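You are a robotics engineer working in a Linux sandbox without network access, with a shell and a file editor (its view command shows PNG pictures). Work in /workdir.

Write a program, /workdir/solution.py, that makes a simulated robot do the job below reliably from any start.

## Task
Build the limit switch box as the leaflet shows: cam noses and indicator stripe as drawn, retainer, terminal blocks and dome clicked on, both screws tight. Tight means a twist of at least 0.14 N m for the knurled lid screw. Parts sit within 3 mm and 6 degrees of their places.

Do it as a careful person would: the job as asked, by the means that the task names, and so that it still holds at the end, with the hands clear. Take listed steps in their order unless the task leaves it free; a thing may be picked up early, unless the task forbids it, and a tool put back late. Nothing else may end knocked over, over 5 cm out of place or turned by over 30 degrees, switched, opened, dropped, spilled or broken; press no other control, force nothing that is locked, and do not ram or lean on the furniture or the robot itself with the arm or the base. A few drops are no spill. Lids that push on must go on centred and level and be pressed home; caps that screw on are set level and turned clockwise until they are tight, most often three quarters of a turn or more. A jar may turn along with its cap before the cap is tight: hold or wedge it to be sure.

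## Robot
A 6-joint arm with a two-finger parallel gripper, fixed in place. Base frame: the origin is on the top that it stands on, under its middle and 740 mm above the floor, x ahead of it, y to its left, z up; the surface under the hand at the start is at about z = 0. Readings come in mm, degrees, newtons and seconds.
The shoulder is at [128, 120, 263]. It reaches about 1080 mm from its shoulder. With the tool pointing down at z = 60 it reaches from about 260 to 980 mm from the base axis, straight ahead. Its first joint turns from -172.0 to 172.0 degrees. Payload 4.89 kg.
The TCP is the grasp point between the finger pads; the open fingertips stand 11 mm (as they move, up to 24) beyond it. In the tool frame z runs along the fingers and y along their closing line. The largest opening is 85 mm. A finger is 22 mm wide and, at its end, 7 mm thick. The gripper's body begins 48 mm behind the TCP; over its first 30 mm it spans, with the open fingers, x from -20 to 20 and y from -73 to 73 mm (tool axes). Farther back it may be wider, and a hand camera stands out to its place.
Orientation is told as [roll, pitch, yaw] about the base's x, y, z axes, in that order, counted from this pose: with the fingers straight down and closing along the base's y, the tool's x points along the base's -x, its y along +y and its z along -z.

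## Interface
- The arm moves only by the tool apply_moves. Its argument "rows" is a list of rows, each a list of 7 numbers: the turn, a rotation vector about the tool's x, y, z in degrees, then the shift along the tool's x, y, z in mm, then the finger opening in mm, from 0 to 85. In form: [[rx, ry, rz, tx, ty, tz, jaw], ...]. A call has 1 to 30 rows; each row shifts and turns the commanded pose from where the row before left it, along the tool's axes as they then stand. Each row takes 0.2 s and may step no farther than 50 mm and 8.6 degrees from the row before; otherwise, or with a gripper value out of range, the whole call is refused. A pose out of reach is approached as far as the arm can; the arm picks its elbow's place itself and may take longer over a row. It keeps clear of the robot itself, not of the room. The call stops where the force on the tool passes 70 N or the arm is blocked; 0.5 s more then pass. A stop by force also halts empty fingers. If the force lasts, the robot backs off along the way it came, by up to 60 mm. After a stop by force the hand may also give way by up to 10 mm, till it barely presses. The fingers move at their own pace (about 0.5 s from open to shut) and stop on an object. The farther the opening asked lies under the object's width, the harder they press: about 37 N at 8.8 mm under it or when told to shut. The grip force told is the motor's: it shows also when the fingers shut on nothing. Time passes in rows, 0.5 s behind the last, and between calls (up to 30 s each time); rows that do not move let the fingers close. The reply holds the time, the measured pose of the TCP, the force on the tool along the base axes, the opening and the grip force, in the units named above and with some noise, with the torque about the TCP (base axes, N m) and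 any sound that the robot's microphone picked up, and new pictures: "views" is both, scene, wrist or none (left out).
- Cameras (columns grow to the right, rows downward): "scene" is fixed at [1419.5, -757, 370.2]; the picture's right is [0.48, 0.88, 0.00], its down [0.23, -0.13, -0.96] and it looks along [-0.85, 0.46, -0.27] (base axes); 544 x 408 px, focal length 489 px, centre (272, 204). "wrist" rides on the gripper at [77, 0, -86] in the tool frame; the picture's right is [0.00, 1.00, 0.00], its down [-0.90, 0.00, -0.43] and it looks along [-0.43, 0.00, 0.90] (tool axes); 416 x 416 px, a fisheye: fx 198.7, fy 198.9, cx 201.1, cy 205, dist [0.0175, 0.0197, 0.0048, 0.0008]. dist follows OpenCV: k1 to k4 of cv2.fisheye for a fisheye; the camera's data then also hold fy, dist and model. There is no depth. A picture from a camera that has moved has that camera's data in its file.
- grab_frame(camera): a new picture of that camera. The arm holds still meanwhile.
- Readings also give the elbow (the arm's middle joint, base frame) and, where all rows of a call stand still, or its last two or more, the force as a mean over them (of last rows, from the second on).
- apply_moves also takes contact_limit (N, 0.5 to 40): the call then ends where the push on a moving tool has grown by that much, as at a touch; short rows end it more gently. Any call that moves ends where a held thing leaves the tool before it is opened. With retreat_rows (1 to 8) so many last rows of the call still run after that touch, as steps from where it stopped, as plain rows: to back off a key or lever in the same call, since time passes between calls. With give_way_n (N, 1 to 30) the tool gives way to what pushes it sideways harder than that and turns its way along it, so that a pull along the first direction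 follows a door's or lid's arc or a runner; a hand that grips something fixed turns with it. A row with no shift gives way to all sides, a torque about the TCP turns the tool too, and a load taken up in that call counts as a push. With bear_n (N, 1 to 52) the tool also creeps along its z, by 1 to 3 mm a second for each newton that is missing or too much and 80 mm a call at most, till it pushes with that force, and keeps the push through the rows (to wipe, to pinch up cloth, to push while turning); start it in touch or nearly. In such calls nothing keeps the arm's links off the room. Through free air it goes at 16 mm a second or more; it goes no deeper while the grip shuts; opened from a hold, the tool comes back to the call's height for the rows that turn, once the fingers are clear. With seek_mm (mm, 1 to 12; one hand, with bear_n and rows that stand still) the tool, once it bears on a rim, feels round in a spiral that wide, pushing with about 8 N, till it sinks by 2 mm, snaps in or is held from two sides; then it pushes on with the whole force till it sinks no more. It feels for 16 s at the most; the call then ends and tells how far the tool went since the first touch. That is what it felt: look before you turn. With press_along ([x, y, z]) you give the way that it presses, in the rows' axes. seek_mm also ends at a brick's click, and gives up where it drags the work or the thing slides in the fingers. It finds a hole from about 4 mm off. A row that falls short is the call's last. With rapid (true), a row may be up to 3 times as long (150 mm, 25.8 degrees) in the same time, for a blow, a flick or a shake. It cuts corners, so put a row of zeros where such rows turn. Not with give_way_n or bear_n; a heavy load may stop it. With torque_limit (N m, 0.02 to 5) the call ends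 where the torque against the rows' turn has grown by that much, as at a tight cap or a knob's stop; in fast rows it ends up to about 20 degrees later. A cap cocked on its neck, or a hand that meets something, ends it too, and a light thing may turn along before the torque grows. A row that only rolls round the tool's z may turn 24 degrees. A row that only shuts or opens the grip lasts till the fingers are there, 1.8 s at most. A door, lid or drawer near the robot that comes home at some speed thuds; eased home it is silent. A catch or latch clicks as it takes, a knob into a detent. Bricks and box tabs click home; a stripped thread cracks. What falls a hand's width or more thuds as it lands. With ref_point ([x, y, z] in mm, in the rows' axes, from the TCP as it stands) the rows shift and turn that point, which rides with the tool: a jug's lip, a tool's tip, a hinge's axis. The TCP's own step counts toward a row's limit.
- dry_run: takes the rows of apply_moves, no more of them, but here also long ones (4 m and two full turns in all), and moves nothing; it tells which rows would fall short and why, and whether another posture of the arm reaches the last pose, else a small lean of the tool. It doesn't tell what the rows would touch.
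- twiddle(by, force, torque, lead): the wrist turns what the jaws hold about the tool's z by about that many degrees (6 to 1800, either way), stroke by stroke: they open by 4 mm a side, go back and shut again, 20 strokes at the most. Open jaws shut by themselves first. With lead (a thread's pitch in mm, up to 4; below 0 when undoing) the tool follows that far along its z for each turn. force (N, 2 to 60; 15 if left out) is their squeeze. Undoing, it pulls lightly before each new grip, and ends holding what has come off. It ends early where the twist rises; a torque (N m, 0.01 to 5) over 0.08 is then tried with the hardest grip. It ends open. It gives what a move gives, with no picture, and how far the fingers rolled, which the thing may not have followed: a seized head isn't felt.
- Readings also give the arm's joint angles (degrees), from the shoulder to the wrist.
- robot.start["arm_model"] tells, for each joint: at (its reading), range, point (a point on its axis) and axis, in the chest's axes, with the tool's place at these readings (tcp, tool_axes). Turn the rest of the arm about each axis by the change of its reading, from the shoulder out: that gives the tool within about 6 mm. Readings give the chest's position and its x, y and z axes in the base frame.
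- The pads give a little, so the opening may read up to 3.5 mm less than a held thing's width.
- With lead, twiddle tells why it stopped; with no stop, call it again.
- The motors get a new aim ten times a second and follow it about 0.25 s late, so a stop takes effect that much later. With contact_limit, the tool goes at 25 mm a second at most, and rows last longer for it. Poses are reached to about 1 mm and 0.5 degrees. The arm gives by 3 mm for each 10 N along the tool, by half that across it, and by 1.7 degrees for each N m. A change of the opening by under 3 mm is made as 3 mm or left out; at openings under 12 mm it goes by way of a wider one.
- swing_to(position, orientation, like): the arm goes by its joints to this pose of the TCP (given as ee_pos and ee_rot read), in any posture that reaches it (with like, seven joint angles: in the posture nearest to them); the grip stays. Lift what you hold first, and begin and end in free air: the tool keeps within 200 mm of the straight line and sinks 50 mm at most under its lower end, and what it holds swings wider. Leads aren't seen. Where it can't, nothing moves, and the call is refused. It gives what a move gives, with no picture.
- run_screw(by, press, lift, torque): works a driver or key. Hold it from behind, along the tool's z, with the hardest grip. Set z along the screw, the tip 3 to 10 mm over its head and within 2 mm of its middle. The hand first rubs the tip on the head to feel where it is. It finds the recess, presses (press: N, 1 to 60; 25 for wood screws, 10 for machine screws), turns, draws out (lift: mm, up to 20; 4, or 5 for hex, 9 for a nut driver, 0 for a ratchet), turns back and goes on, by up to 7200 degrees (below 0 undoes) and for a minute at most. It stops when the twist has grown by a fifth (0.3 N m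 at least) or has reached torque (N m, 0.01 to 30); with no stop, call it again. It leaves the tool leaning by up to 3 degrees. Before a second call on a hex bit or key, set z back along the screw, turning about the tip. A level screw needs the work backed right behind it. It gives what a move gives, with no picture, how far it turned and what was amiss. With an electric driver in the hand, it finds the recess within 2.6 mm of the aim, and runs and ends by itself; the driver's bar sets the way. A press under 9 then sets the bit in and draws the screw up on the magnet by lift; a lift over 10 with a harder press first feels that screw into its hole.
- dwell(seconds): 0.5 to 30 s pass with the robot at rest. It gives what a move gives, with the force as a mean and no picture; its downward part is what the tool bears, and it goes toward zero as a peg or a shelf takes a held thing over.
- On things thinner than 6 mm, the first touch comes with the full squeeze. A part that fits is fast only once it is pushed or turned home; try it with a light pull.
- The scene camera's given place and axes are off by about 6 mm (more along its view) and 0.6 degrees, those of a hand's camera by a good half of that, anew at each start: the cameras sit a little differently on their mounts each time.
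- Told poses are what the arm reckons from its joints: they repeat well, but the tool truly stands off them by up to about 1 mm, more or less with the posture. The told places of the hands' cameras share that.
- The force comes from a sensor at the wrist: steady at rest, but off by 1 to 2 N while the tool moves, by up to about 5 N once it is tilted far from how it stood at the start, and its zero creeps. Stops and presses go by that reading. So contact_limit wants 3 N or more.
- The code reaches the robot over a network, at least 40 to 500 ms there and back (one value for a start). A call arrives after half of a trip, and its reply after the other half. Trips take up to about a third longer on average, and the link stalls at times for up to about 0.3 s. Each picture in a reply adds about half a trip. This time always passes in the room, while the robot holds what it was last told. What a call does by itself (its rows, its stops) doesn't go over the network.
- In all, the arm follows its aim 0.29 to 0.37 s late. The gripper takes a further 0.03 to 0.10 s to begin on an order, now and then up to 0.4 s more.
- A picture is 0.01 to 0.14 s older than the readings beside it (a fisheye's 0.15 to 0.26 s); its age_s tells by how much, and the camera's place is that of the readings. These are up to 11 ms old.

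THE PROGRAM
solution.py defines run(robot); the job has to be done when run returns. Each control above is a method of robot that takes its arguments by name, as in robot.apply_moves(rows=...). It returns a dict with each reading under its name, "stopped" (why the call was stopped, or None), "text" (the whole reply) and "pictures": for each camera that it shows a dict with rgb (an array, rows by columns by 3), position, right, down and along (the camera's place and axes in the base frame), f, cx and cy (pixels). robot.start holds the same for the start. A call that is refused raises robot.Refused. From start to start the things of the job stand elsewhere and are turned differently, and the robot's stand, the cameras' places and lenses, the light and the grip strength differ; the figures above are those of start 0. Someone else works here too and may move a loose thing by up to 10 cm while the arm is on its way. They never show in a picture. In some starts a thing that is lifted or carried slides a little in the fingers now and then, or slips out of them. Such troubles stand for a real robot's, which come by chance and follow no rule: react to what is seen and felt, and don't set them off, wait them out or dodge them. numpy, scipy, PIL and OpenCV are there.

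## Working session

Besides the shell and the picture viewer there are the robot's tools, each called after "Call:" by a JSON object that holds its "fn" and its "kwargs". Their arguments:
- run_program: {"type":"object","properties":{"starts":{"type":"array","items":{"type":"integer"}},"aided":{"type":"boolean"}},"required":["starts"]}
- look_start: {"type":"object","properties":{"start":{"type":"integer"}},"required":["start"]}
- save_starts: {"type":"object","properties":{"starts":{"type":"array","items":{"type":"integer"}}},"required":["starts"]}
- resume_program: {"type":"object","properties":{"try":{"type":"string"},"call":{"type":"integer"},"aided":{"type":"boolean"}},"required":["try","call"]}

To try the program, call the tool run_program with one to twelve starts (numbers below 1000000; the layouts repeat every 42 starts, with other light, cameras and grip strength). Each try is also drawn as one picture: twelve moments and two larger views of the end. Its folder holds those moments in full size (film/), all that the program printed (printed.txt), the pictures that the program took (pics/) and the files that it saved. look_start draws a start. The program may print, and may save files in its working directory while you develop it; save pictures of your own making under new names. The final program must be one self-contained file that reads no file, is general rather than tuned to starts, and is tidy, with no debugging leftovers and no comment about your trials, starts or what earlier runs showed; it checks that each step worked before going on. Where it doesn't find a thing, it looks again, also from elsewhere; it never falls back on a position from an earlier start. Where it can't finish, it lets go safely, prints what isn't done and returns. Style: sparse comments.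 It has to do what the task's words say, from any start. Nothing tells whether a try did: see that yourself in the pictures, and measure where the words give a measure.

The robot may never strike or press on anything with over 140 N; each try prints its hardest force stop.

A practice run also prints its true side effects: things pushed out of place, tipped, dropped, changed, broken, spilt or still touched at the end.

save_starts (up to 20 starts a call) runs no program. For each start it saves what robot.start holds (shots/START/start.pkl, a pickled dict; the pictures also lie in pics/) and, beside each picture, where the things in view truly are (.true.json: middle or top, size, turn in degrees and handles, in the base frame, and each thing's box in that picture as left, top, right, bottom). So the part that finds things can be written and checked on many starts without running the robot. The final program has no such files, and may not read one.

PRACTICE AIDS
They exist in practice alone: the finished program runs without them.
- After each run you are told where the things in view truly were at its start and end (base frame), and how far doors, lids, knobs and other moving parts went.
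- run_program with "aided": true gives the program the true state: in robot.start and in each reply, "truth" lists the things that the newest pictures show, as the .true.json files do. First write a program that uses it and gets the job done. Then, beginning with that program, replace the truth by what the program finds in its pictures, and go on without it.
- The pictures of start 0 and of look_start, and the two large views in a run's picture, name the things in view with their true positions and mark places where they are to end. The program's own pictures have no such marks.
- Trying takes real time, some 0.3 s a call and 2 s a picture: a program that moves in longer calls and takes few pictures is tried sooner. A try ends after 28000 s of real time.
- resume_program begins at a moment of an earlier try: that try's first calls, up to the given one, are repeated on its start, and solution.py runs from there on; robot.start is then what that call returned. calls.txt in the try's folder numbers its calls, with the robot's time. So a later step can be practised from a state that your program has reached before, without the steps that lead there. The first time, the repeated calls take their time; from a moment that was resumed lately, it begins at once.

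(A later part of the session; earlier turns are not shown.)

```bash
cd /workdir && wc -l src/*.py && cat src/10_geometry.py src/12_parts.py src/13_kinds.py src/15_hand.py
```

```text
   194 src/10_geometry.py
   118 src/12_parts.py
    94 src/13_kinds.py
    46 src/15_hand.py
   243 src/20_vision.py
   155 src/25_reach.py
    98 src/30_arm.py
   195 src/40_find.py
   362 src/45_bench.py
   239 src/50_grasp.py
    65 src/55_leaflet.py
   225 src/60_handling.py
   282 src/70_builder.py
  2316 total
"""Builds the limit switch box: finds every part with the hand camera, fits it and checks the result."""
import contextlib
import dataclasses
import functools
import itertools

import cv2
import numpy as np
from scipy.spatial.transform import Rotation

EX, EY, EZ = np.eye(3)


# ---------------------------------------------------------------- geometry

def unit(v):
    v = np.asarray(v, float)
    return v / np.maximum(np.linalg.norm(v, axis=-1, keepdims=True), 1e-9)


def wrap(angle, period=360.0):
    return (angle + period / 2) % period - period / 2


def frame(position=(0, 0, 0), turn=(0, 0, 0)):
    """A 4x4 pose from a position and a rotation vector in degrees."""
    pose = np.eye(4)
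    pose[:3, :3] = Rotation.from_rotvec(np.array(turn, float), degrees=True).as_matrix()
    pose[:3, 3] = position
    return pose


def flat(x=0.0, y=0.0, z=0.0, yaw=0.0):
    return frame((x, y, z), (0, 0, yaw))


def spin(axis, angle):
    return frame(turn=np.asarray(axis) * angle)


def inv(pose):
    out = np.eye(4)
    out[:3, :3] = pose[:3, :3].T
    out[:3, 3] = -pose[:3, :3].T @ pose[:3, 3]
    return out


def carry(pose, points):
    return np.asarray(points, float) @ pose[:3, :3].T + pose[:3, 3]


def turn_of(pose):
    return Rotation.from_matrix(pose[:3, :3]).as_rotvec(degrees=True)


def yaw_of(pose):
    return np.degrees(np.arctan2(pose[1, 0] - pose[0, 1], pose[0, 0] + pose[1, 1]))


def tilt_of(pose):
    return np.degrees(np.arccos(np.clip(pose[2, 2], -1, 1)))


def apart(a, b):
    """Distance and angle between two poses."""
    return np.linalg.norm(a[:3, 3] - b[:3, 3]), np.linalg.norm(turn_of(inv(a) @ b))


def placed(pose, position):
    out = pose.copy()
    out[:3, 3] = position
    return out


def raised(pose, height):
    return flat(z=height) @ pose


def circle(radius, x=0.0, y=0.0, n=32):
    a = np.arange(n) * 2 * np.pi / n
    return np.c_[x + radius * np.cos(a), y + radius * np.sin(a)]


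def hull(*outlines):
    points = np.vstack(outlines).astype(np.float32)
    return cv2.convexHull(points)[:, 0].astype(float)


def rect(length, width, corner=0.0, x=0.0, y=0.0):
    signs = np.array([[1, 1], [-1, 1], [-1, -1], [1, -1]])
    centres = signs * [length / 2 - corner, width / 2 - corner] + [x, y]
    return hull(*(circle(corner, *c, n=16) for c in centres)) if corner else centres


class Shape:
    """A rigid thing as convex prisms, with sample points on the edges that a camera can see."""

    def __init__(self, spacing=1.5):
        self.spacing = spacing
        self.solids, self.corners, self.rows = [], [], []
        self._skin = None

    def _add(self, point, along, face_a, face_b, smooth, weight, pose):
        rotate = pose[:3, :3].T
        n = len(point)
        self.rows.append(np.c_[carry(pose, point), along @ rotate, face_a @ rotate, face_b @ rotate,
                               np.broadcast_to(smooth, n), np.full(n, weight)])

    def ring(self, outline, z, facing=1, hole=False, weight=1.0, pose=np.eye(4)):
        """The rim of a face at this height; a hole or a marking shows only from the face's side."""
        sides = np.roll(outline, -1, 0) - outline
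        run = np.r_[0, np.cumsum(np.linalg.norm(sides, axis=1))]
        n = max(12, 4 * round(run[-1] / self.spacing / 4))
        at = (np.arange(n) + 0.5) * run[-1] / n
        i = np.searchsorted(run, at) - 1
        along = np.c_[unit(sides)[i], np.zeros(n)]
        point = np.c_[outline[i], np.full(n, z)] + along * (at - run[i])[:, None]
        cap = np.tile(EZ * facing, (n, 1))
        self._add(point, along, cap, cap if hole else np.cross(along, EZ), 0, weight, pose)
        return self

    def prism(self, outline, low, high, weight=1.0, rims=(1, 1), pose=np.eye(4)):
        sides = unit(np.roll(outline, -1, 0) - outline)
        outward = np.c_[sides[:, 1], -sides[:, 0], np.zeros(len(sides))]
        normals = np.r_[outward, [EZ, -EZ]] @ pose[:3, :3].T
        offsets = np.r_[(outward[:, :2] * outline).sum(1), high, -low] + normals @ pose[:3, 3]
        self.solids.append((normals, offsets))
        self.corners.append(carry(pose, [(*p, z) for z in (low, high) for p in outline]))
        if weight:
            for z, facing, share in zip((low, high), (-1, 1), rims):
                if share:
                    self.ring(outline, z, facing, weight=weight * share, pose=pose)
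            n = max(1, round((high - low) / self.spacing) - 1)
            before = np.roll(outward, 1, 0)
            for z in np.linspace(low, high, n + 2)[1:-1]:
                self._add(np.c_[outline, np.full(len(outline), z)], np.tile(EZ, (len(outline), 1)),
                          before, outward, (before * outward).sum(1) > 0.7, weight, pose)
        return self

    def edges(self, pose, eye, screens=()):
        """Visible edge samples in the shape's frame: points, directions, weights, and which are outline."""
        if len(self.rows) > 1:
            self.rows = [np.vstack(self.rows)]
        rows = self.rows[0]
        local_eye = carry(inv(pose), eye)
        sight = local_eye - rows[:, :3]
        a, b = (rows[:, 6:9] * sight).sum(1) > 0, (rows[:, 9:12] * sight).sum(1) > 0
        keep = np.where(rows[:, 12] > 0, a != b, a | b)
        rows, outline = rows[keep], (a != b)[keep]
        start = rows[:, :3] + 0.15 * (rows[:, 6:9] + rows[:, 9:12])
        clear = ~self.hides(start, local_eye)
        for other, where in screens:
            clear &= ~other.hides(carry(inv(where) @ pose, start), carry(inv(where), eye))
        rows = rows[clear]
        return rows[:, :3], rows[:, 3:6], rows[:, 13], outline[clear]

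    def hides(self, points, eye):
        hidden = np.zeros(len(points), bool)
        for normals, offsets in self.solids:
            start = points @ normals.T - offsets
            slope = normals @ eye - offsets - start
            at = -start / np.where(np.abs(slope) < 1e-9, 1e-9, slope)
            enter = np.where(slope < 0, at, 0).max(1, initial=0)
            hidden |= enter < np.where(slope >= 0, at, 1).min(1, initial=1)
        return hidden

    def gap(self, points):
        """Roughly how far each point stands outside the shape."""
        return np.min([(points @ normals.T - offsets).max(1) for normals, offsets in self.solids], axis=0)

    @property
    def skin(self):
        """Points about 4 mm apart on the sides of the prisms."""
        if self._skin is None:
            walls = []
            for corners in self.corners:
                low, high = np.split(corners, 2)
                steps = np.linalg.norm(np.roll(low, -1, 0) - low, axis=1)
                if steps.max() > 4:
                    low = np.vstack([np.linspace(a, b, int(step / 4) + 1, endpoint=False)
                                     for a, b, step in zip(low, np.roll(low, -1, 0), steps)])
                rise = high[0] - low[0]
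                walls += [low + rise * share for share in np.linspace(0, 1, int(np.linalg.norm(rise) / 4) + 2)]
            self._skin = np.vstack(walls)
        return self._skin

    @property
    def points(self):
        return np.vstack(self.corners)

    @property
    def middle(self):
        points = self.points
        return (points.min(0) + points.max(0)) / 2


# ---------------------------------------------------------------- the kit
# Box frame: x runs from the switch posts to the terminal rail, the cable glands face -y.
# A part's frame has its origin under its middle, with z up as it is fitted.

def housing_shape():
    shape = Shape(2.0).ring(rect(130.2, 88.1, 10.3), 34.4, hole=True).ring(rect(117.7, 75.5, 4), 38.4, hole=True)
    for side in (1, -1):
        shape.prism(rect(120, 2.6, y=side * 39.4), 9, 38.1, 0).prism(rect(2.6, 78, x=side * 60.5), 9, 38.1, 0)
        shape.prism(rect(112, 3, y=side * 42.3), 9, 34.1, 0).prism(rect(3, 70, x=side * 63.3), 9, 34.1, 0)
        shape.prism(hull(circle(7.45, side * 72), rect(1, 14.9, x=side * 64)), 9, 34.1, 0)
        shape.ring(circle(7.45, side * 72), 34.1, hole=True, weight=0.7).ring(circle(3, side * 72), 34.1, hole=True)
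        shape.prism(circle(2, -40, side * 11, 16), 35, 68, rims=(0, 1))
    shape.prism(rect(18, 34, 1, x=-40), 20, 35, rims=(0, 1))
    shape.prism(circle(11.7), 20, 28.3, rims=(0, 1)).ring(circle(8.35), 28.3, hole=True)
    shape.prism(rect(27.5, 65.7, x=38), 23, 25, rims=(0, 1))
    for x, y in itertools.product((86, -86), (44, -44)):
        shape.prism(circle(8.5, x, y, 8), 9, 15, 0)
    return shape.prism(rect(122, 80), 9, 20, 0).prism(rect(90, 8, y=-46), 12, 30, 0)


FIXTURE_PLATE = Shape().prism(rect(196, 112, 3), 0, 9, 0)


def stand_shape(loaded):
    shape = Shape(2.0).prism(rect(150, 39.4, 4.5, x=50), 0, 28)
    if loaded:
        shape.prism(rect(10, 10), 28, 58, rims=(0, 1)).prism(circle(4.5), 58, 97, rims=(0, 1))
    return shape.ring(circle(3.1, 50), 28, hole=True).ring(circle(3.1, 100), 28, hole=True)


def bush_shape():
    shape = Shape(1.0).prism(circle(10.7), 11, 18).prism(circle(7.6), 0, 11, rims=(1, 0))
    return shape.ring(circle(5.2), 18, hole=True).ring(circle(5.2), 0, -1, hole=True)


def shaft_shape():
    shape = Shape(1.5).prism(rect(10, 10), 24, 54, rims=(0, 1)).prism(circle(4.5), 54, 81, rims=(0, 1))
    return shape.prism(rect(6, 6), 81, 93, rims=(0, 1)).prism(circle(4.5), 0, 24, rims=(0, 0))


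def cam_shape():
    shape = Shape(1.0).prism(hull(circle(11.4), circle(4, 12.8, n=16)), 0, 9)
    return shape.ring(rect(10.4, 10.4), 9, hole=True).ring(rect(10.4, 10.4), 0, -1, hole=True)


def spacer_shape():
    return Shape(1.0).prism(circle(10.5), 0, 9).ring(circle(7.6), 9, hole=True).ring(circle(7.6), 0, -1, hole=True)


def plate_shape(width, height, faces=(1, -1)):
    shape = Shape(1.0).prism(rect(width, 33.9, 2.2), 0, height)
    for side, facing in itertools.product((1, -1), faces):
        shape.ring(circle(2.2, 0, side * 11), height * (facing > 0), facing, hole=True)
    return shape


def switch_shape():
    shape = plate_shape(17.7, 10).prism(circle(3, 18.8, 1, 16), 2, 8, 1.5, rims=(0.5, 1))
    shape.prism(rect(15, 1.4), 3, 7, rims=(0.5, 1), pose=flat(13.2, -7.8, 0, 58))
    for y in (-9, 0, 9):
        shape.prism(rect(7, 1.5, x=-12.4, y=y), 4, 6, 0.3)
    return shape


def block_shape():
    shape = Shape(1.0).prism(rect(24, 15, 0.8), 0, 22).ring(rect(24.1, 15.1), 7)
    shape.ring(rect(6.4, 6.4), 0, -1, hole=True)
    for side in (1, -1):
        shape.ring(rect(6, 6), 12, hole=True, weight=1.5, pose=frame((0, 0, 13), (0, side * 90, 0)))
    return shape.ring(circle(2.5, 6), 22, hole=True).ring(circle(2.5, -6), 22, hole=True)


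def lid_shape():
    shape = Shape(2.0).prism(rect(130.1, 88.1, 10.3), 0, 45).ring(circle(5), 59, hole=True)
    shape.prism(circle(23.9), 45, 55, 0.4, rims=(0, 1)).prism(circle(17.3), 55, 59, 0.5, rims=(0, 1))
    for side in (1, -1):
        shape.prism(hull(circle(7.45, side * 72), rect(1, 14.9, x=side * 64)), 0, 45)
        shape.ring(circle(3.3, side * 72), 45, hole=True)
    return shape


def screw_shape():
    shape = Shape(1.0).prism(circle(8.6), 55, 67).prism(circle(2.5, n=16), 13, 55, rims=(0, 0))
    return shape.prism(circle(2.45, n=16), 0.4, 13, rims=(2.5, 0)).ring(circle(2.55, n=16), 13.6, -1, weight=1.5)


def drum_shape():
    return Shape(1.0).prism(circle(15), 0, 16).ring(rect(28, 5), 16, hole=True).ring(rect(6.5, 6.5), 0, -1, hole=True)


def dome_shape():
    return Shape(1.0).prism(circle(20.6), 0, 25).ring(circle(17.8), 25, hole=True, weight=0.3)


def retainer_shape():
    shape = Shape(1.0).prism(rect(14, 33.9, 1.5), 0, 11)
    return shape.ring(circle(2.2, 0, 11), 0, -1, hole=True).ring(circle(2.2, 0, -11), 0, -1, hole=True)


# The leaflet's origin is the middle of its lower edge; it faces -y.
BOARD = frame((0, 0, 2), (60, 0, 0))
BOARD_SIZE = np.array([420.0, 305.0])
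LEAFLET = Shape(8.0).prism(rect(*BOARD_SIZE, y=152.5), -5, 0, pose=BOARD).prism(rect(420, 185, y=97.5), 0, 3)


def leaflet_bulk():
    """The leaflet in small pieces, so that heights and silhouettes follow it closely."""
    shape = Shape().prism(rect(330, 50, y=170), 0, 70, 0)
    for x in np.linspace(-157.5, 157.5, 4):
        shape.prism(rect(105, 190, x=x, y=95), 0, 4, 0)
        for y in np.arange(12.7, 305, 25.4):
            shape.prism(rect(105, 25.4, x=x, y=y), -6, 0, 0, pose=BOARD)
    return shape


LEAFLET_BULK = leaflet_bulk()


UPRIGHT, UPSIDE_DOWN, ON_SIDE, ON_END = (0, 0, 0), (180, 0, 0), (90, 0, 0), (0, 90, 0)


@dataclasses.dataclass(eq=False)
class Kind:
    """A sort of part."""
    name: str
    shape: Shape
    period: float           # the turn about its axis that maps it onto itself; 0 if it is round
    held: tuple             # the heights between which the pads can hold it
    colour: tuple           # its tones less those of the table
    rests: tuple            # the turns in which it can lie
    pinched: str = ""       # the axes along which the fingers may close; none are named if its sides are round
    lowest: float = 1.5     # how far down the fingertips may go when it is upright
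    squeeze: float = 85.0   # how far under its width the fingers are told to close

    @property
    def core(self):
        return np.linspace(*self.held, 12)[:, None] * EZ

    def mismatch(self, colour):
        spread = np.array([0.16, 0.05, 0.07]) + 0.13 * np.abs(self.colour)
        return np.linalg.norm((colour - np.array(self.colour)) / spread)

    def resting(self, turn):
        """The poses, with the middle over the origin, in which it may lie with this turn."""
        pose = frame(turn=turn)
        pose[:3, 3] = -np.r_[carry(pose, self.shape.middle)[:2], carry(pose, self.shape.points)[:, 2].min()]
        period = self.period if abs(pose[2, 2]) > 0.99 else 360
        step = 6 if np.ptp(carry(pose, self.shape.points)[:, :2], axis=0).max() > 50 else 10
        return [flat(yaw=yaw) @ pose for yaw in np.arange(0, period or 1, step)]


STEEL = (0.15, -0.14, -0.25)
BUSH = Kind("bush", bush_shape(), 0, (11, 18), (-0.14, -0.29, -0.84), (UPRIGHT, UPSIDE_DOWN, (74, 0, 0)))
SHAFT = Kind("shaft", shaft_shape(), 180, (58, 81), STEEL, (ON_SIDE,), lowest=58)
RED_CAM = Kind("red cam", cam_shape(), 360, (0, 9), (-0.3, -0.85, -0.98), (UPRIGHT, ON_SIDE), "yz")
GREEN_CAM = Kind("green cam", cam_shape(), 360, (0, 9), (-0.34, 0.44, -0.04), (UPRIGHT, ON_SIDE), "yz")
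SPACER = Kind("spacer", spacer_shape(), 0, (0, 9), (-0.71, -0.1, -0.16), (UPRIGHT, ON_SIDE))
SWITCH = Kind("microswitch", switch_shape(), 360, (0, 10), (-0.52, -0.18, -0.3),
              (UPRIGHT, UPSIDE_DOWN, ON_SIDE, (-90, 0, 0)), "yz")
INSULATOR = Kind("insulator", plate_shape(18, 8), 180, (0, 8), (0.5, -0.18, -0.34), (UPRIGHT, ON_SIDE, ON_END), "xyz")
RETAINER = Kind("retainer", retainer_shape(), 180, (0, 11), (0.06, -0.56, -0.98),
                (UPRIGHT, UPSIDE_DOWN, ON_SIDE, ON_END), "xyz")
BLUE_BLOCK, YELLOW_BLOCK, GREY_BLOCK = (
    Kind(f"{name} terminal block", block_shape(), 180, (6, 20), colour, (ON_SIDE, UPRIGHT, ON_END, UPSIDE_DOWN), "xyz")
    for name, colour in (("blue", (-0.12, 0.14, 0.5)), ("yellow", (0.16, -0.23, -1.02)),
                         ("grey", (0.03, -0.14, -0.24))))
LID = Kind("lid", lid_shape(), 180, (46, 55), (0.45, -0.16, -0.3), (UPRIGHT,), lowest=47)
SCREW = Kind("lid screw", screw_shape(), 0, (55, 67), STEEL,
             ((83.3, 0, 0), (93, 0, 0), (74, 0, 0), UPSIDE_DOWN), lowest=53)
DRUM = Kind("indicator drum", drum_shape(), 180, (0, 16), (0.07, -0.23, -1.04), (UPRIGHT, UPSIDE_DOWN, ON_SIDE))
DOME = Kind("dome", dome_shape(), 0, (6, 25), (0.33, -0.12, -0.24), (UPRIGHT, ON_SIDE), squeeze=5)
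SMALL_KINDS = (BUSH, SHAFT, RED_CAM, GREEN_CAM, SPACER, SWITCH, INSULATOR, RETAINER, BLUE_BLOCK, YELLOW_BLOCK,
               GREY_BLOCK, SCREW, DRUM, DOME)
HOUSING, STAND, LOADED_STAND = housing_shape(), stand_shape(False), stand_shape(True)
SHAFT_IN_STAND = flat(z=4)


@dataclasses.dataclass(eq=False)
class Step:
    """One part of the leaflet's plan; places are in the box frame."""
    kind: Kind
    seat: np.ndarray
    entry: float             # how far over its seat it first meets something
    tips: float              # the fingertips' height on the part
    hands: tuple = (0, 180)  # the yaws of the hand for which there is room at the seat
    forced: float = 0.0      # the last stretch, which takes pressing or turning
    clicks: bool = False
    push: float = 8.0        # how hard it can be pushed without sliding in the fingers


ANY_HAND = tuple(range(0, 360, 30))
STEPS = [
    Step(BUSH, flat(z=18), 12, 11.5, forced=8, push=18),
    Step(SHAFT, flat(z=11.5), 25, 58, ANY_HAND),
    Step(RED_CAM, flat(z=36, yaw=180), 69, 1.5),
    Step(SPACER, flat(z=45), 60, 1.5),
    Step(GREEN_CAM, flat(z=54, yaw=-90), 51, 1.5, (90, 270)),
    Step(SWITCH, flat(-40, 0, 35), 33, 1.5),
    Step(INSULATOR, flat(-40, 0, 45), 23, 1.5),
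    Step(SWITCH, flat(-40, 0, 53), 15, 1.5),
    Step(RETAINER, flat(-40, 0, 63), 5, 1.5, (0, 90, 180, 270), 3, True, 18),
    Step(BLUE_BLOCK, flat(38, 0, 25), 5, 9, (0, 180), 3, True, 18),
    Step(YELLOW_BLOCK, flat(38, -22, 25), 5, 14.5, (90, 270), 3, True, 18),
    Step(GREY_BLOCK, flat(38, 22, 25), 5, 14.5, (90, 270), 3, True, 18),
    Step(LID, flat(z=34), 32, 47, ANY_HAND),
    Step(SCREW, flat(-72, 0, 25), 55, 59.5, ANY_HAND, 5),
    Step(SCREW, flat(72, 0, 25), 55, 59.5, ANY_HAND, 5),
    Step(DRUM, flat(z=93.3), 12, 3, ANY_HAND),
    Step(DOME, flat(z=89), 23, 10, ANY_HAND, 3, True),
]


# ---------------------------------------------------------------- the hand

DOWN = spin(EY, 180)
SIDEWAYS = np.array([[0, 0, 1, 0], [1, 0, 0, 0], [0, 1, 0, 0], [0, 0, 0, 1]], float)
CAMERA = frame((77, 0, -86), (0, -25.5, 0)) @ flat(yaw=90)
PAD_HALF_WIDTH = 11.0


def finger_tip(opening):
    """How far the fingertips stand beyond the TCP."""
    return np.sqrt(57.15 ** 2 - (opening / 2 - 5.5) ** 2) - 32.7


def hand_shape(opening):
    return rounded_hand(round(opening * 2) / 2)


@functools.cache
def rounded_hand(opening):
    """Fingers, links and palm in the tool frame; outlines are in y and z."""
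    y, tip = opening / 2, finger_tip(opening)
    knuckle = 66 + opening * 0.05
    pieces = [(11.0, [(y, tip), (y + 7, tip), (y + 7, tip - 38), (y, tip - 38)]),
              (8.0, [(y + 7, tip - 6), (y + 13.5, tip - 8), (y + 13.5, tip - 40), (y + 7, tip - 40)]),
              (14.0, [(y + 2, tip - 38), (y + 14, tip - 38), (y + 31, tip - 45), (knuckle, -72),
                      (knuckle - 6, -88), (y + 2, tip - 50)]),
              (20.0, [(y + 1, tip - 38), (y + 13, tip - 38), (y + 13, tip - 50), (20, -85), (5, -85),
                      (y + 1, tip - 50)])]
    shape = Shape()
    for (half, outline), side in itertools.product(pieces, (1, -1)):
        shape.prism(hull(np.array(outline) * [side, 1]), -half, half, weight=0, pose=SIDEWAYS)
    palm = hull([(-25, -48), (25, -48), (43, -78), (-43, -78), (38, -100), (-38, -100)])
    return shape.prism(palm, -15, 15, weight=0, pose=SIDEWAYS)


@functools.cache
def hand_points(opening):
    """Points on the whole hand with its camera, sparser away from the fingertips."""
    body = Shape().prism(circle(44), -170, -78, 0).prism(rect(24, 42, x=-48), -112, -70, 0)
    body.prism(rect(66, 36, x=69), -150, -80, 0)
    points = np.vstack([hand_shape(opening).skin, body.skin])
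    near = points[:, 2] > -15
    _, sparse = np.unique(np.round(points[~near] / 9), axis=0, return_index=True)
    return np.vstack([points[near], points[~near][sparse], hand_shape(opening).points, body.points])
```

```bash
cd /workdir && cat src/70_builder.py
```

```text
# ---------------------------------------------------------------- building

class Builder(Handler):
    """Works through the leaflet."""

    def __init__(self, robot):
        arm = Arm(robot)
        super().__init__(arm, Bench(arm))
        self.done = self.retries = 0
        self.at_seat = self.inserted = self.tight = False

    def explore(self):
        bench = self.bench
        views = bench.look_around()
        bench.edge_past_leaflet()
        views = bench.find_fixtures(views)
        views = bench.survey(places_within(bench.box.pose, 1080, 680), views)
        bench.take_stock(views)
        self.leaflet_home = bench.leaflet
        if self.make_way():
            views = bench.survey(places_within(bench.box.pose, 1080, 680))
        bench.calibrate()
        bench.update_large(views)
        bench.take_stock(views)
        bench.mark_places()
        self.make_way()

    def build(self):
        self.explore()
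        checkpoint(self)  #dev
        for step in STEPS[self.done:]:
            self.fit(step)
            self.done += 1
            checkpoint(self)  #dev

    def clear_up(self):
        """Puts down what is held, takes the hand away and puts the leaflet back."""
        if self.load:
            with contextlib.suppress(Mishap, Stuck):
                self.put_aside(self.lean)
        if self.load:
            self.arm.move(placed(self.arm.aim, self.arm.aim[:3, 3] * [1, 1, 0]), speed=25, contact_limit=4)
            self.let_go(self.width + 10, 60)
        self.lift(max(0, 220 - self.arm.aim[2, 3]))
        self.put_leaflet_back()

    def fit(self, step):
        """Fits one part, mending what goes wrong on the way."""
        thing, drives, setbacks = None, 0, 0
        self.retries, self.inserted = 0, False
        for _ in range(16):
            self.at_seat = self.inserted
            try:
                if thing is None:
                    drives = 0
                    if step.kind is DRUM:
                        self.square_shaft()
                    self.fetch(step)
                    self.insert(step)
                elif self.inserted and step.forced and drives < 3 and self.is_within(step, thing, step.forced + 2):
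                    drives += 1
                    if step.kind is SCREW:
                        self.tighten(step, thing)
                    else:
                        self.press_on(step)
                elif step.kind is SCREW and drives:
                    break
                else:
                    drives = 0
                    self.take_back(step, thing)
                    self.insert(step)
            except (Mishap, OutOfReach) as mishap:
                note('MISHAP', mishap)  #dev
                self.recover(step)
                if isinstance(mishap, OutOfReach):
                    setbacks += 1
                    if setbacks > 4:
                        raise
                    if not (self.load or self.make_way(45)) and setbacks == 2:
                        self.put_leaflet_back()
            if thing in self.bench.things:
                self.bench.things.remove(thing)
            thing = self.inspect(step) if self.at_seat and not self.load else None
            if thing and self.inserted and self.is_home(step, thing, drives):
                thing.fixed = True
                self.bench.unsettled.clear()
                self.bench.failed.clear()
                return
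        raise Stuck(f"the {step.kind.name} could not be fitted")

    def recover(self, step):
        """Puts the part down for a fresh grip; the shaft, which can only be laid flat, gets more tries first."""
        self.retries += 1
        if self.load and (step.kind is not SHAFT or self.retries % 3 == 0):
            self.at_seat = False
            with contextlib.suppress(Mishap):
                self.put_aside(self.lean or 50 * (step.kind is SHAFT))

    def is_within(self, step, thing, height):
        """Whether the part stands straight on its seat, or no more than this over it."""
        offset = inv(self.bench.box.pose @ step.seat) @ thing.pose
        turned = abs(wrap(yaw_of(offset), step.kind.period)) if step.kind.period else 0
        return np.hypot(*offset[:2, 3]) < 2.2 and offset[2, 3] < height and tilt_of(offset) < 5 and turned < 5

    def is_home(self, step, thing, drives):
        if step.kind is SCREW:
            return self.tight and drives and self.is_within(step, thing, 2.8)
        if step.clicks:
            return self.is_within(step, thing, 2.5 if self.arm.clicked else 1.0) and (self.arm.clicked or drives > 2)
        return self.is_within(step, thing, 1.2 if step.forced else 2.6) and (drives or not step.forced)

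    def fetch(self, step):
        """Ends with the part in the fingers, held so that it can be fitted."""
        bench, kind = self.bench, step.kind

        def suits(pose):
            needs_turning = tilt_of(pose) > 10 and kind not in (SCREW, SHAFT)
            return needs_turning or fitting_grasp(step, pose, bench.box.pose, room)

        for _ in range(8):
            if self.load:
                return
            thing = bench.find(kind)
            room = bench.room(thing)
            note('found', kind.name, thing.pose[:3, 3], round(yaw_of(thing.pose)), round(tilt_of(thing.pose)), round(thing.score, 2))  #dev
            sketch(thing.views[0], [(thing.shape, thing.pose)])  #dev
            fitting = fitting_grasp(step, thing.pose, bench.box.pose, room)
            grasp = fitting or staging_grasp(kind, thing.pose, room)
            if not grasp:
                if not self.make_way():
                    self.drag_clear(thing)
                continue
            note('fitting' if fitting else 'staging', round(grasp.cost), round(grasp.lean), round(grasp.end_lean), grasp.opening)  #dev
            square = self.take(thing, grasp)
            if fitting and square:
                self.measure_load()
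                return self.lift(40)
            self.lift(30)
            self.put_aside(grasp.end_lean if square else grasp.lean, suits)
        raise Stuck(f"the {kind.name} can't be brought into a pose in which it can be taken")

    def take_back(self, step, thing):
        """Lifts off a part that has stuck on its way."""
        yaws = yaw_of(thing.pose) - yaw_of(step.seat) + np.array(step.hands)
        grasps = [upright_grasp(step.kind, thing.pose, yaw, step.tips) for yaw in yaws]
        grasp = min(grasps, key=lambda grasp: abs(posture(grasp.tool[None])[2][0]))
        grasp.opening = round(grasp.width + 7)
        self.take(thing, grasp)
        self.measure_load()
        self.lift(max(10, step.entry + 10 - (inv(self.bench.box.pose @ step.seat) @ thing.pose)[2, 3]))

    def insert(self, step):
        arm, bench = self.arm, self.bench
        self.at_seat, self.inserted = True, False
        room = bench.room()
        seat = seat_for(step, bench.box.pose, self.held, room, reserve=0.1)
        if seat is None:
            raise Mishap("the hand has no room at the seat")
        self.travel(raised(seat @ inv(self.held), step.entry + 8), room)
        maybe_drop(self, step)  #dev
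        bench.look()
        if step.kind is not SHAFT and self.has_slid() and self.retries < 5:
            raise Mishap(f"the {step.kind.name} has slid in the fingers")
        if step.kind is not LID:
            seat = bench.drift([(self.load.shape, arm.pose @ self.held)]) @ seat
        goal = seat @ inv(self.held)
        arm.reach(raised(goal, step.entry + 3))
        arm.clicked = False
        if not self.feel_in(step, goal):
            self.lift(step.entry + 10 - (arm.pose[2, 3] - goal[2, 3]))
            self.held = self.held @ flat(yaw=90 * (step.kind is SHAFT))
            raise Mishap(f"the {step.kind.name} does not go in")
        self.press([step.push])
        self.inserted = True
        self.let_go(self.width + 6, step.entry + 25)

    def feel_in(self, step, goal):
        """Lowers the part until only the last stretch is left, feeling for the way where it catches."""
        arm, tries, last = self.arm, 0, np.inf
        while tries < 4:
            gap = self.touch_down(placed(arm.aim, [*arm.aim[:2, 3], goal[2, 3] - 3])) - 3
            note('gap', round(gap, 1), arm.pose[:2, 3] - goal[:2, 3])  #dev
            if gap < max(step.forced + 1.5, 7 if step.kind is SHAFT else 2.6):
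                return True
            tries, last = (tries if gap > last - 3 else 0) + 1, gap
            if tries % 2 or not step.kind.period:
                self.bear(10, [STILL] * 3, seek_mm=3 + tries)
            else:
                self.bear(8, [[0, 0, turn, 0, 0, 0] for turn in np.repeat([1, -1, -1, 1], 4) * tries / 2])
            self.bear(2, [STILL] * 4)
        return False

    def press(self, forces):
        for force in forces:
            self.bear(force, [STILL] * 8)
            note('press', force, round(self.arm.pose[2, 3], 1), self.arm.clicked)  #dev
            if self.arm.clicked:
                break
        self.bear(2, [STILL] * 5)

    def press_on(self, step):
        """Presses a part home with the closed fingertips."""
        seat = self.bench.box.pose @ step.seat
        top = carry(seat, EZ * step.kind.shape.points[:, 2].max()) + EZ * finger_tip(0)
        tools = np.array([pointing_down(top, yaw_of(self.bench.box.pose) + hand) for hand in step.hands])
        tool = tools[np.abs(posture(tools)[2]).argmin()]
        self.arm.jaw = 0.0
        self.travel(raised(tool, step.forced + 8), self.bench.room())
        self.touch_down(raised(tool, -3))
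        self.inserted = bool(self.arm.stopped)
        if self.inserted:
            self.press((18, 30, 42, 52))
        self.lift(40)

    def inspect(self, step):
        """The part as it stands on or over its seat; None if it isn't there."""
        bench, shape = self.bench, step.kind.shape
        seat = bench.box.pose @ step.seat
        thing = Thing(shape, seat, step.kind)
        bench.things.append(thing)
        views, screens = bench.look_closely(thing), bench.screens(thing)
        guesses = [raised(seat, height) for height in np.arange(-3, step.entry + 3, 1.5)]
        spread = np.array([1, 1, 1, 1, 1, 3 * bool(step.kind.period)])
        thing.pose, thing.score = locate(shape, guesses, views, 5, screens, spread, keep=4)
        if thing.score < 0.3 and step.kind is SCREW:
            spread = spread * [1, 1, 1, 4, 4, 1]
            thing.pose, thing.score = locate(shape, guesses[:8], views, 14, screens, spread, keep=4)
        thing.views = views
        note('inspect', step.kind.name, round(thing.score, 2), (inv(seat) @ thing.pose)[:3, 3], turn_of(inv(seat) @ thing.pose))  #dev
        for view in views: sketch(view, [(shape, thing.pose, screens)])  #dev
        if thing.score > 0.3:
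            return thing
        if self.inserted and step.forced:
            # Glare can hide a pale part; pressing or turning it tells whether it is there.
            thing.pose = seat
            return thing
        self.inserted = False
        bench.things.remove(thing)
        bench.unsettled.append(seat[:3, 3])
        return None

    def square_shaft(self):
        """Pinches the shaft's square top, which turns it and the cams true to the box."""
        box = self.bench.box.pose
        tools = np.array([pointing_down(carry(box, EZ * (96 + finger_tip(6))), yaw_of(box) + turn)
                          for turn in range(0, 360, 90)])
        tool = tools[np.abs(posture(tools)[2]).argmin()]
        if not self.load:
            self.arm.jaw = 18.0
            self.travel(raised(tool, 22), self.bench.room())
            if self.touch_down(tool) < 3:
                self.arm.grip(2)
            self.let_go(18, 30)

    def tighten(self, step, thing):
        """Turns the screw by its knurled head; it is tight when the twist is reached twice running."""
        arm, box = self.arm, self.bench.box.pose
        pose = placed(box, [*(box @ step.seat)[:2, 3], thing.pose[2, 3]])
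        grasps = [upright_grasp(SCREW, pose, yaw_of(box) + turn, step.tips) for turn in range(0, 360, 90)]
        grasp = min(grasps, key=lambda grasp: abs(posture(grasp.tool[None])[2][0]))
        arm.jaw = grasp.width + 10
        self.travel(raised(grasp.tool, 25), self.bench.room())
        self.touch_down(grasp.tool)
        self.tight = (arm.twiddle(1800) or arm.twiddle(1800)) and arm.twiddle(30)
        self.lift(40)


def run(robot):
    builder = Builder(robot)
    restore(builder)  #dev
    for stage in (builder.build, builder.clear_up):
        try:
            stage()
        except Exception as problem:
            note('TROUBLE', traceback.format_exc())  #dev
            print(f"Trouble: {problem}.")
    if builder.done < len(STEPS):
        print("Not fitted:", ", ".join(step.kind.name for step in STEPS[builder.done:]))
    else:
        print("The limit switch box is built.")
```

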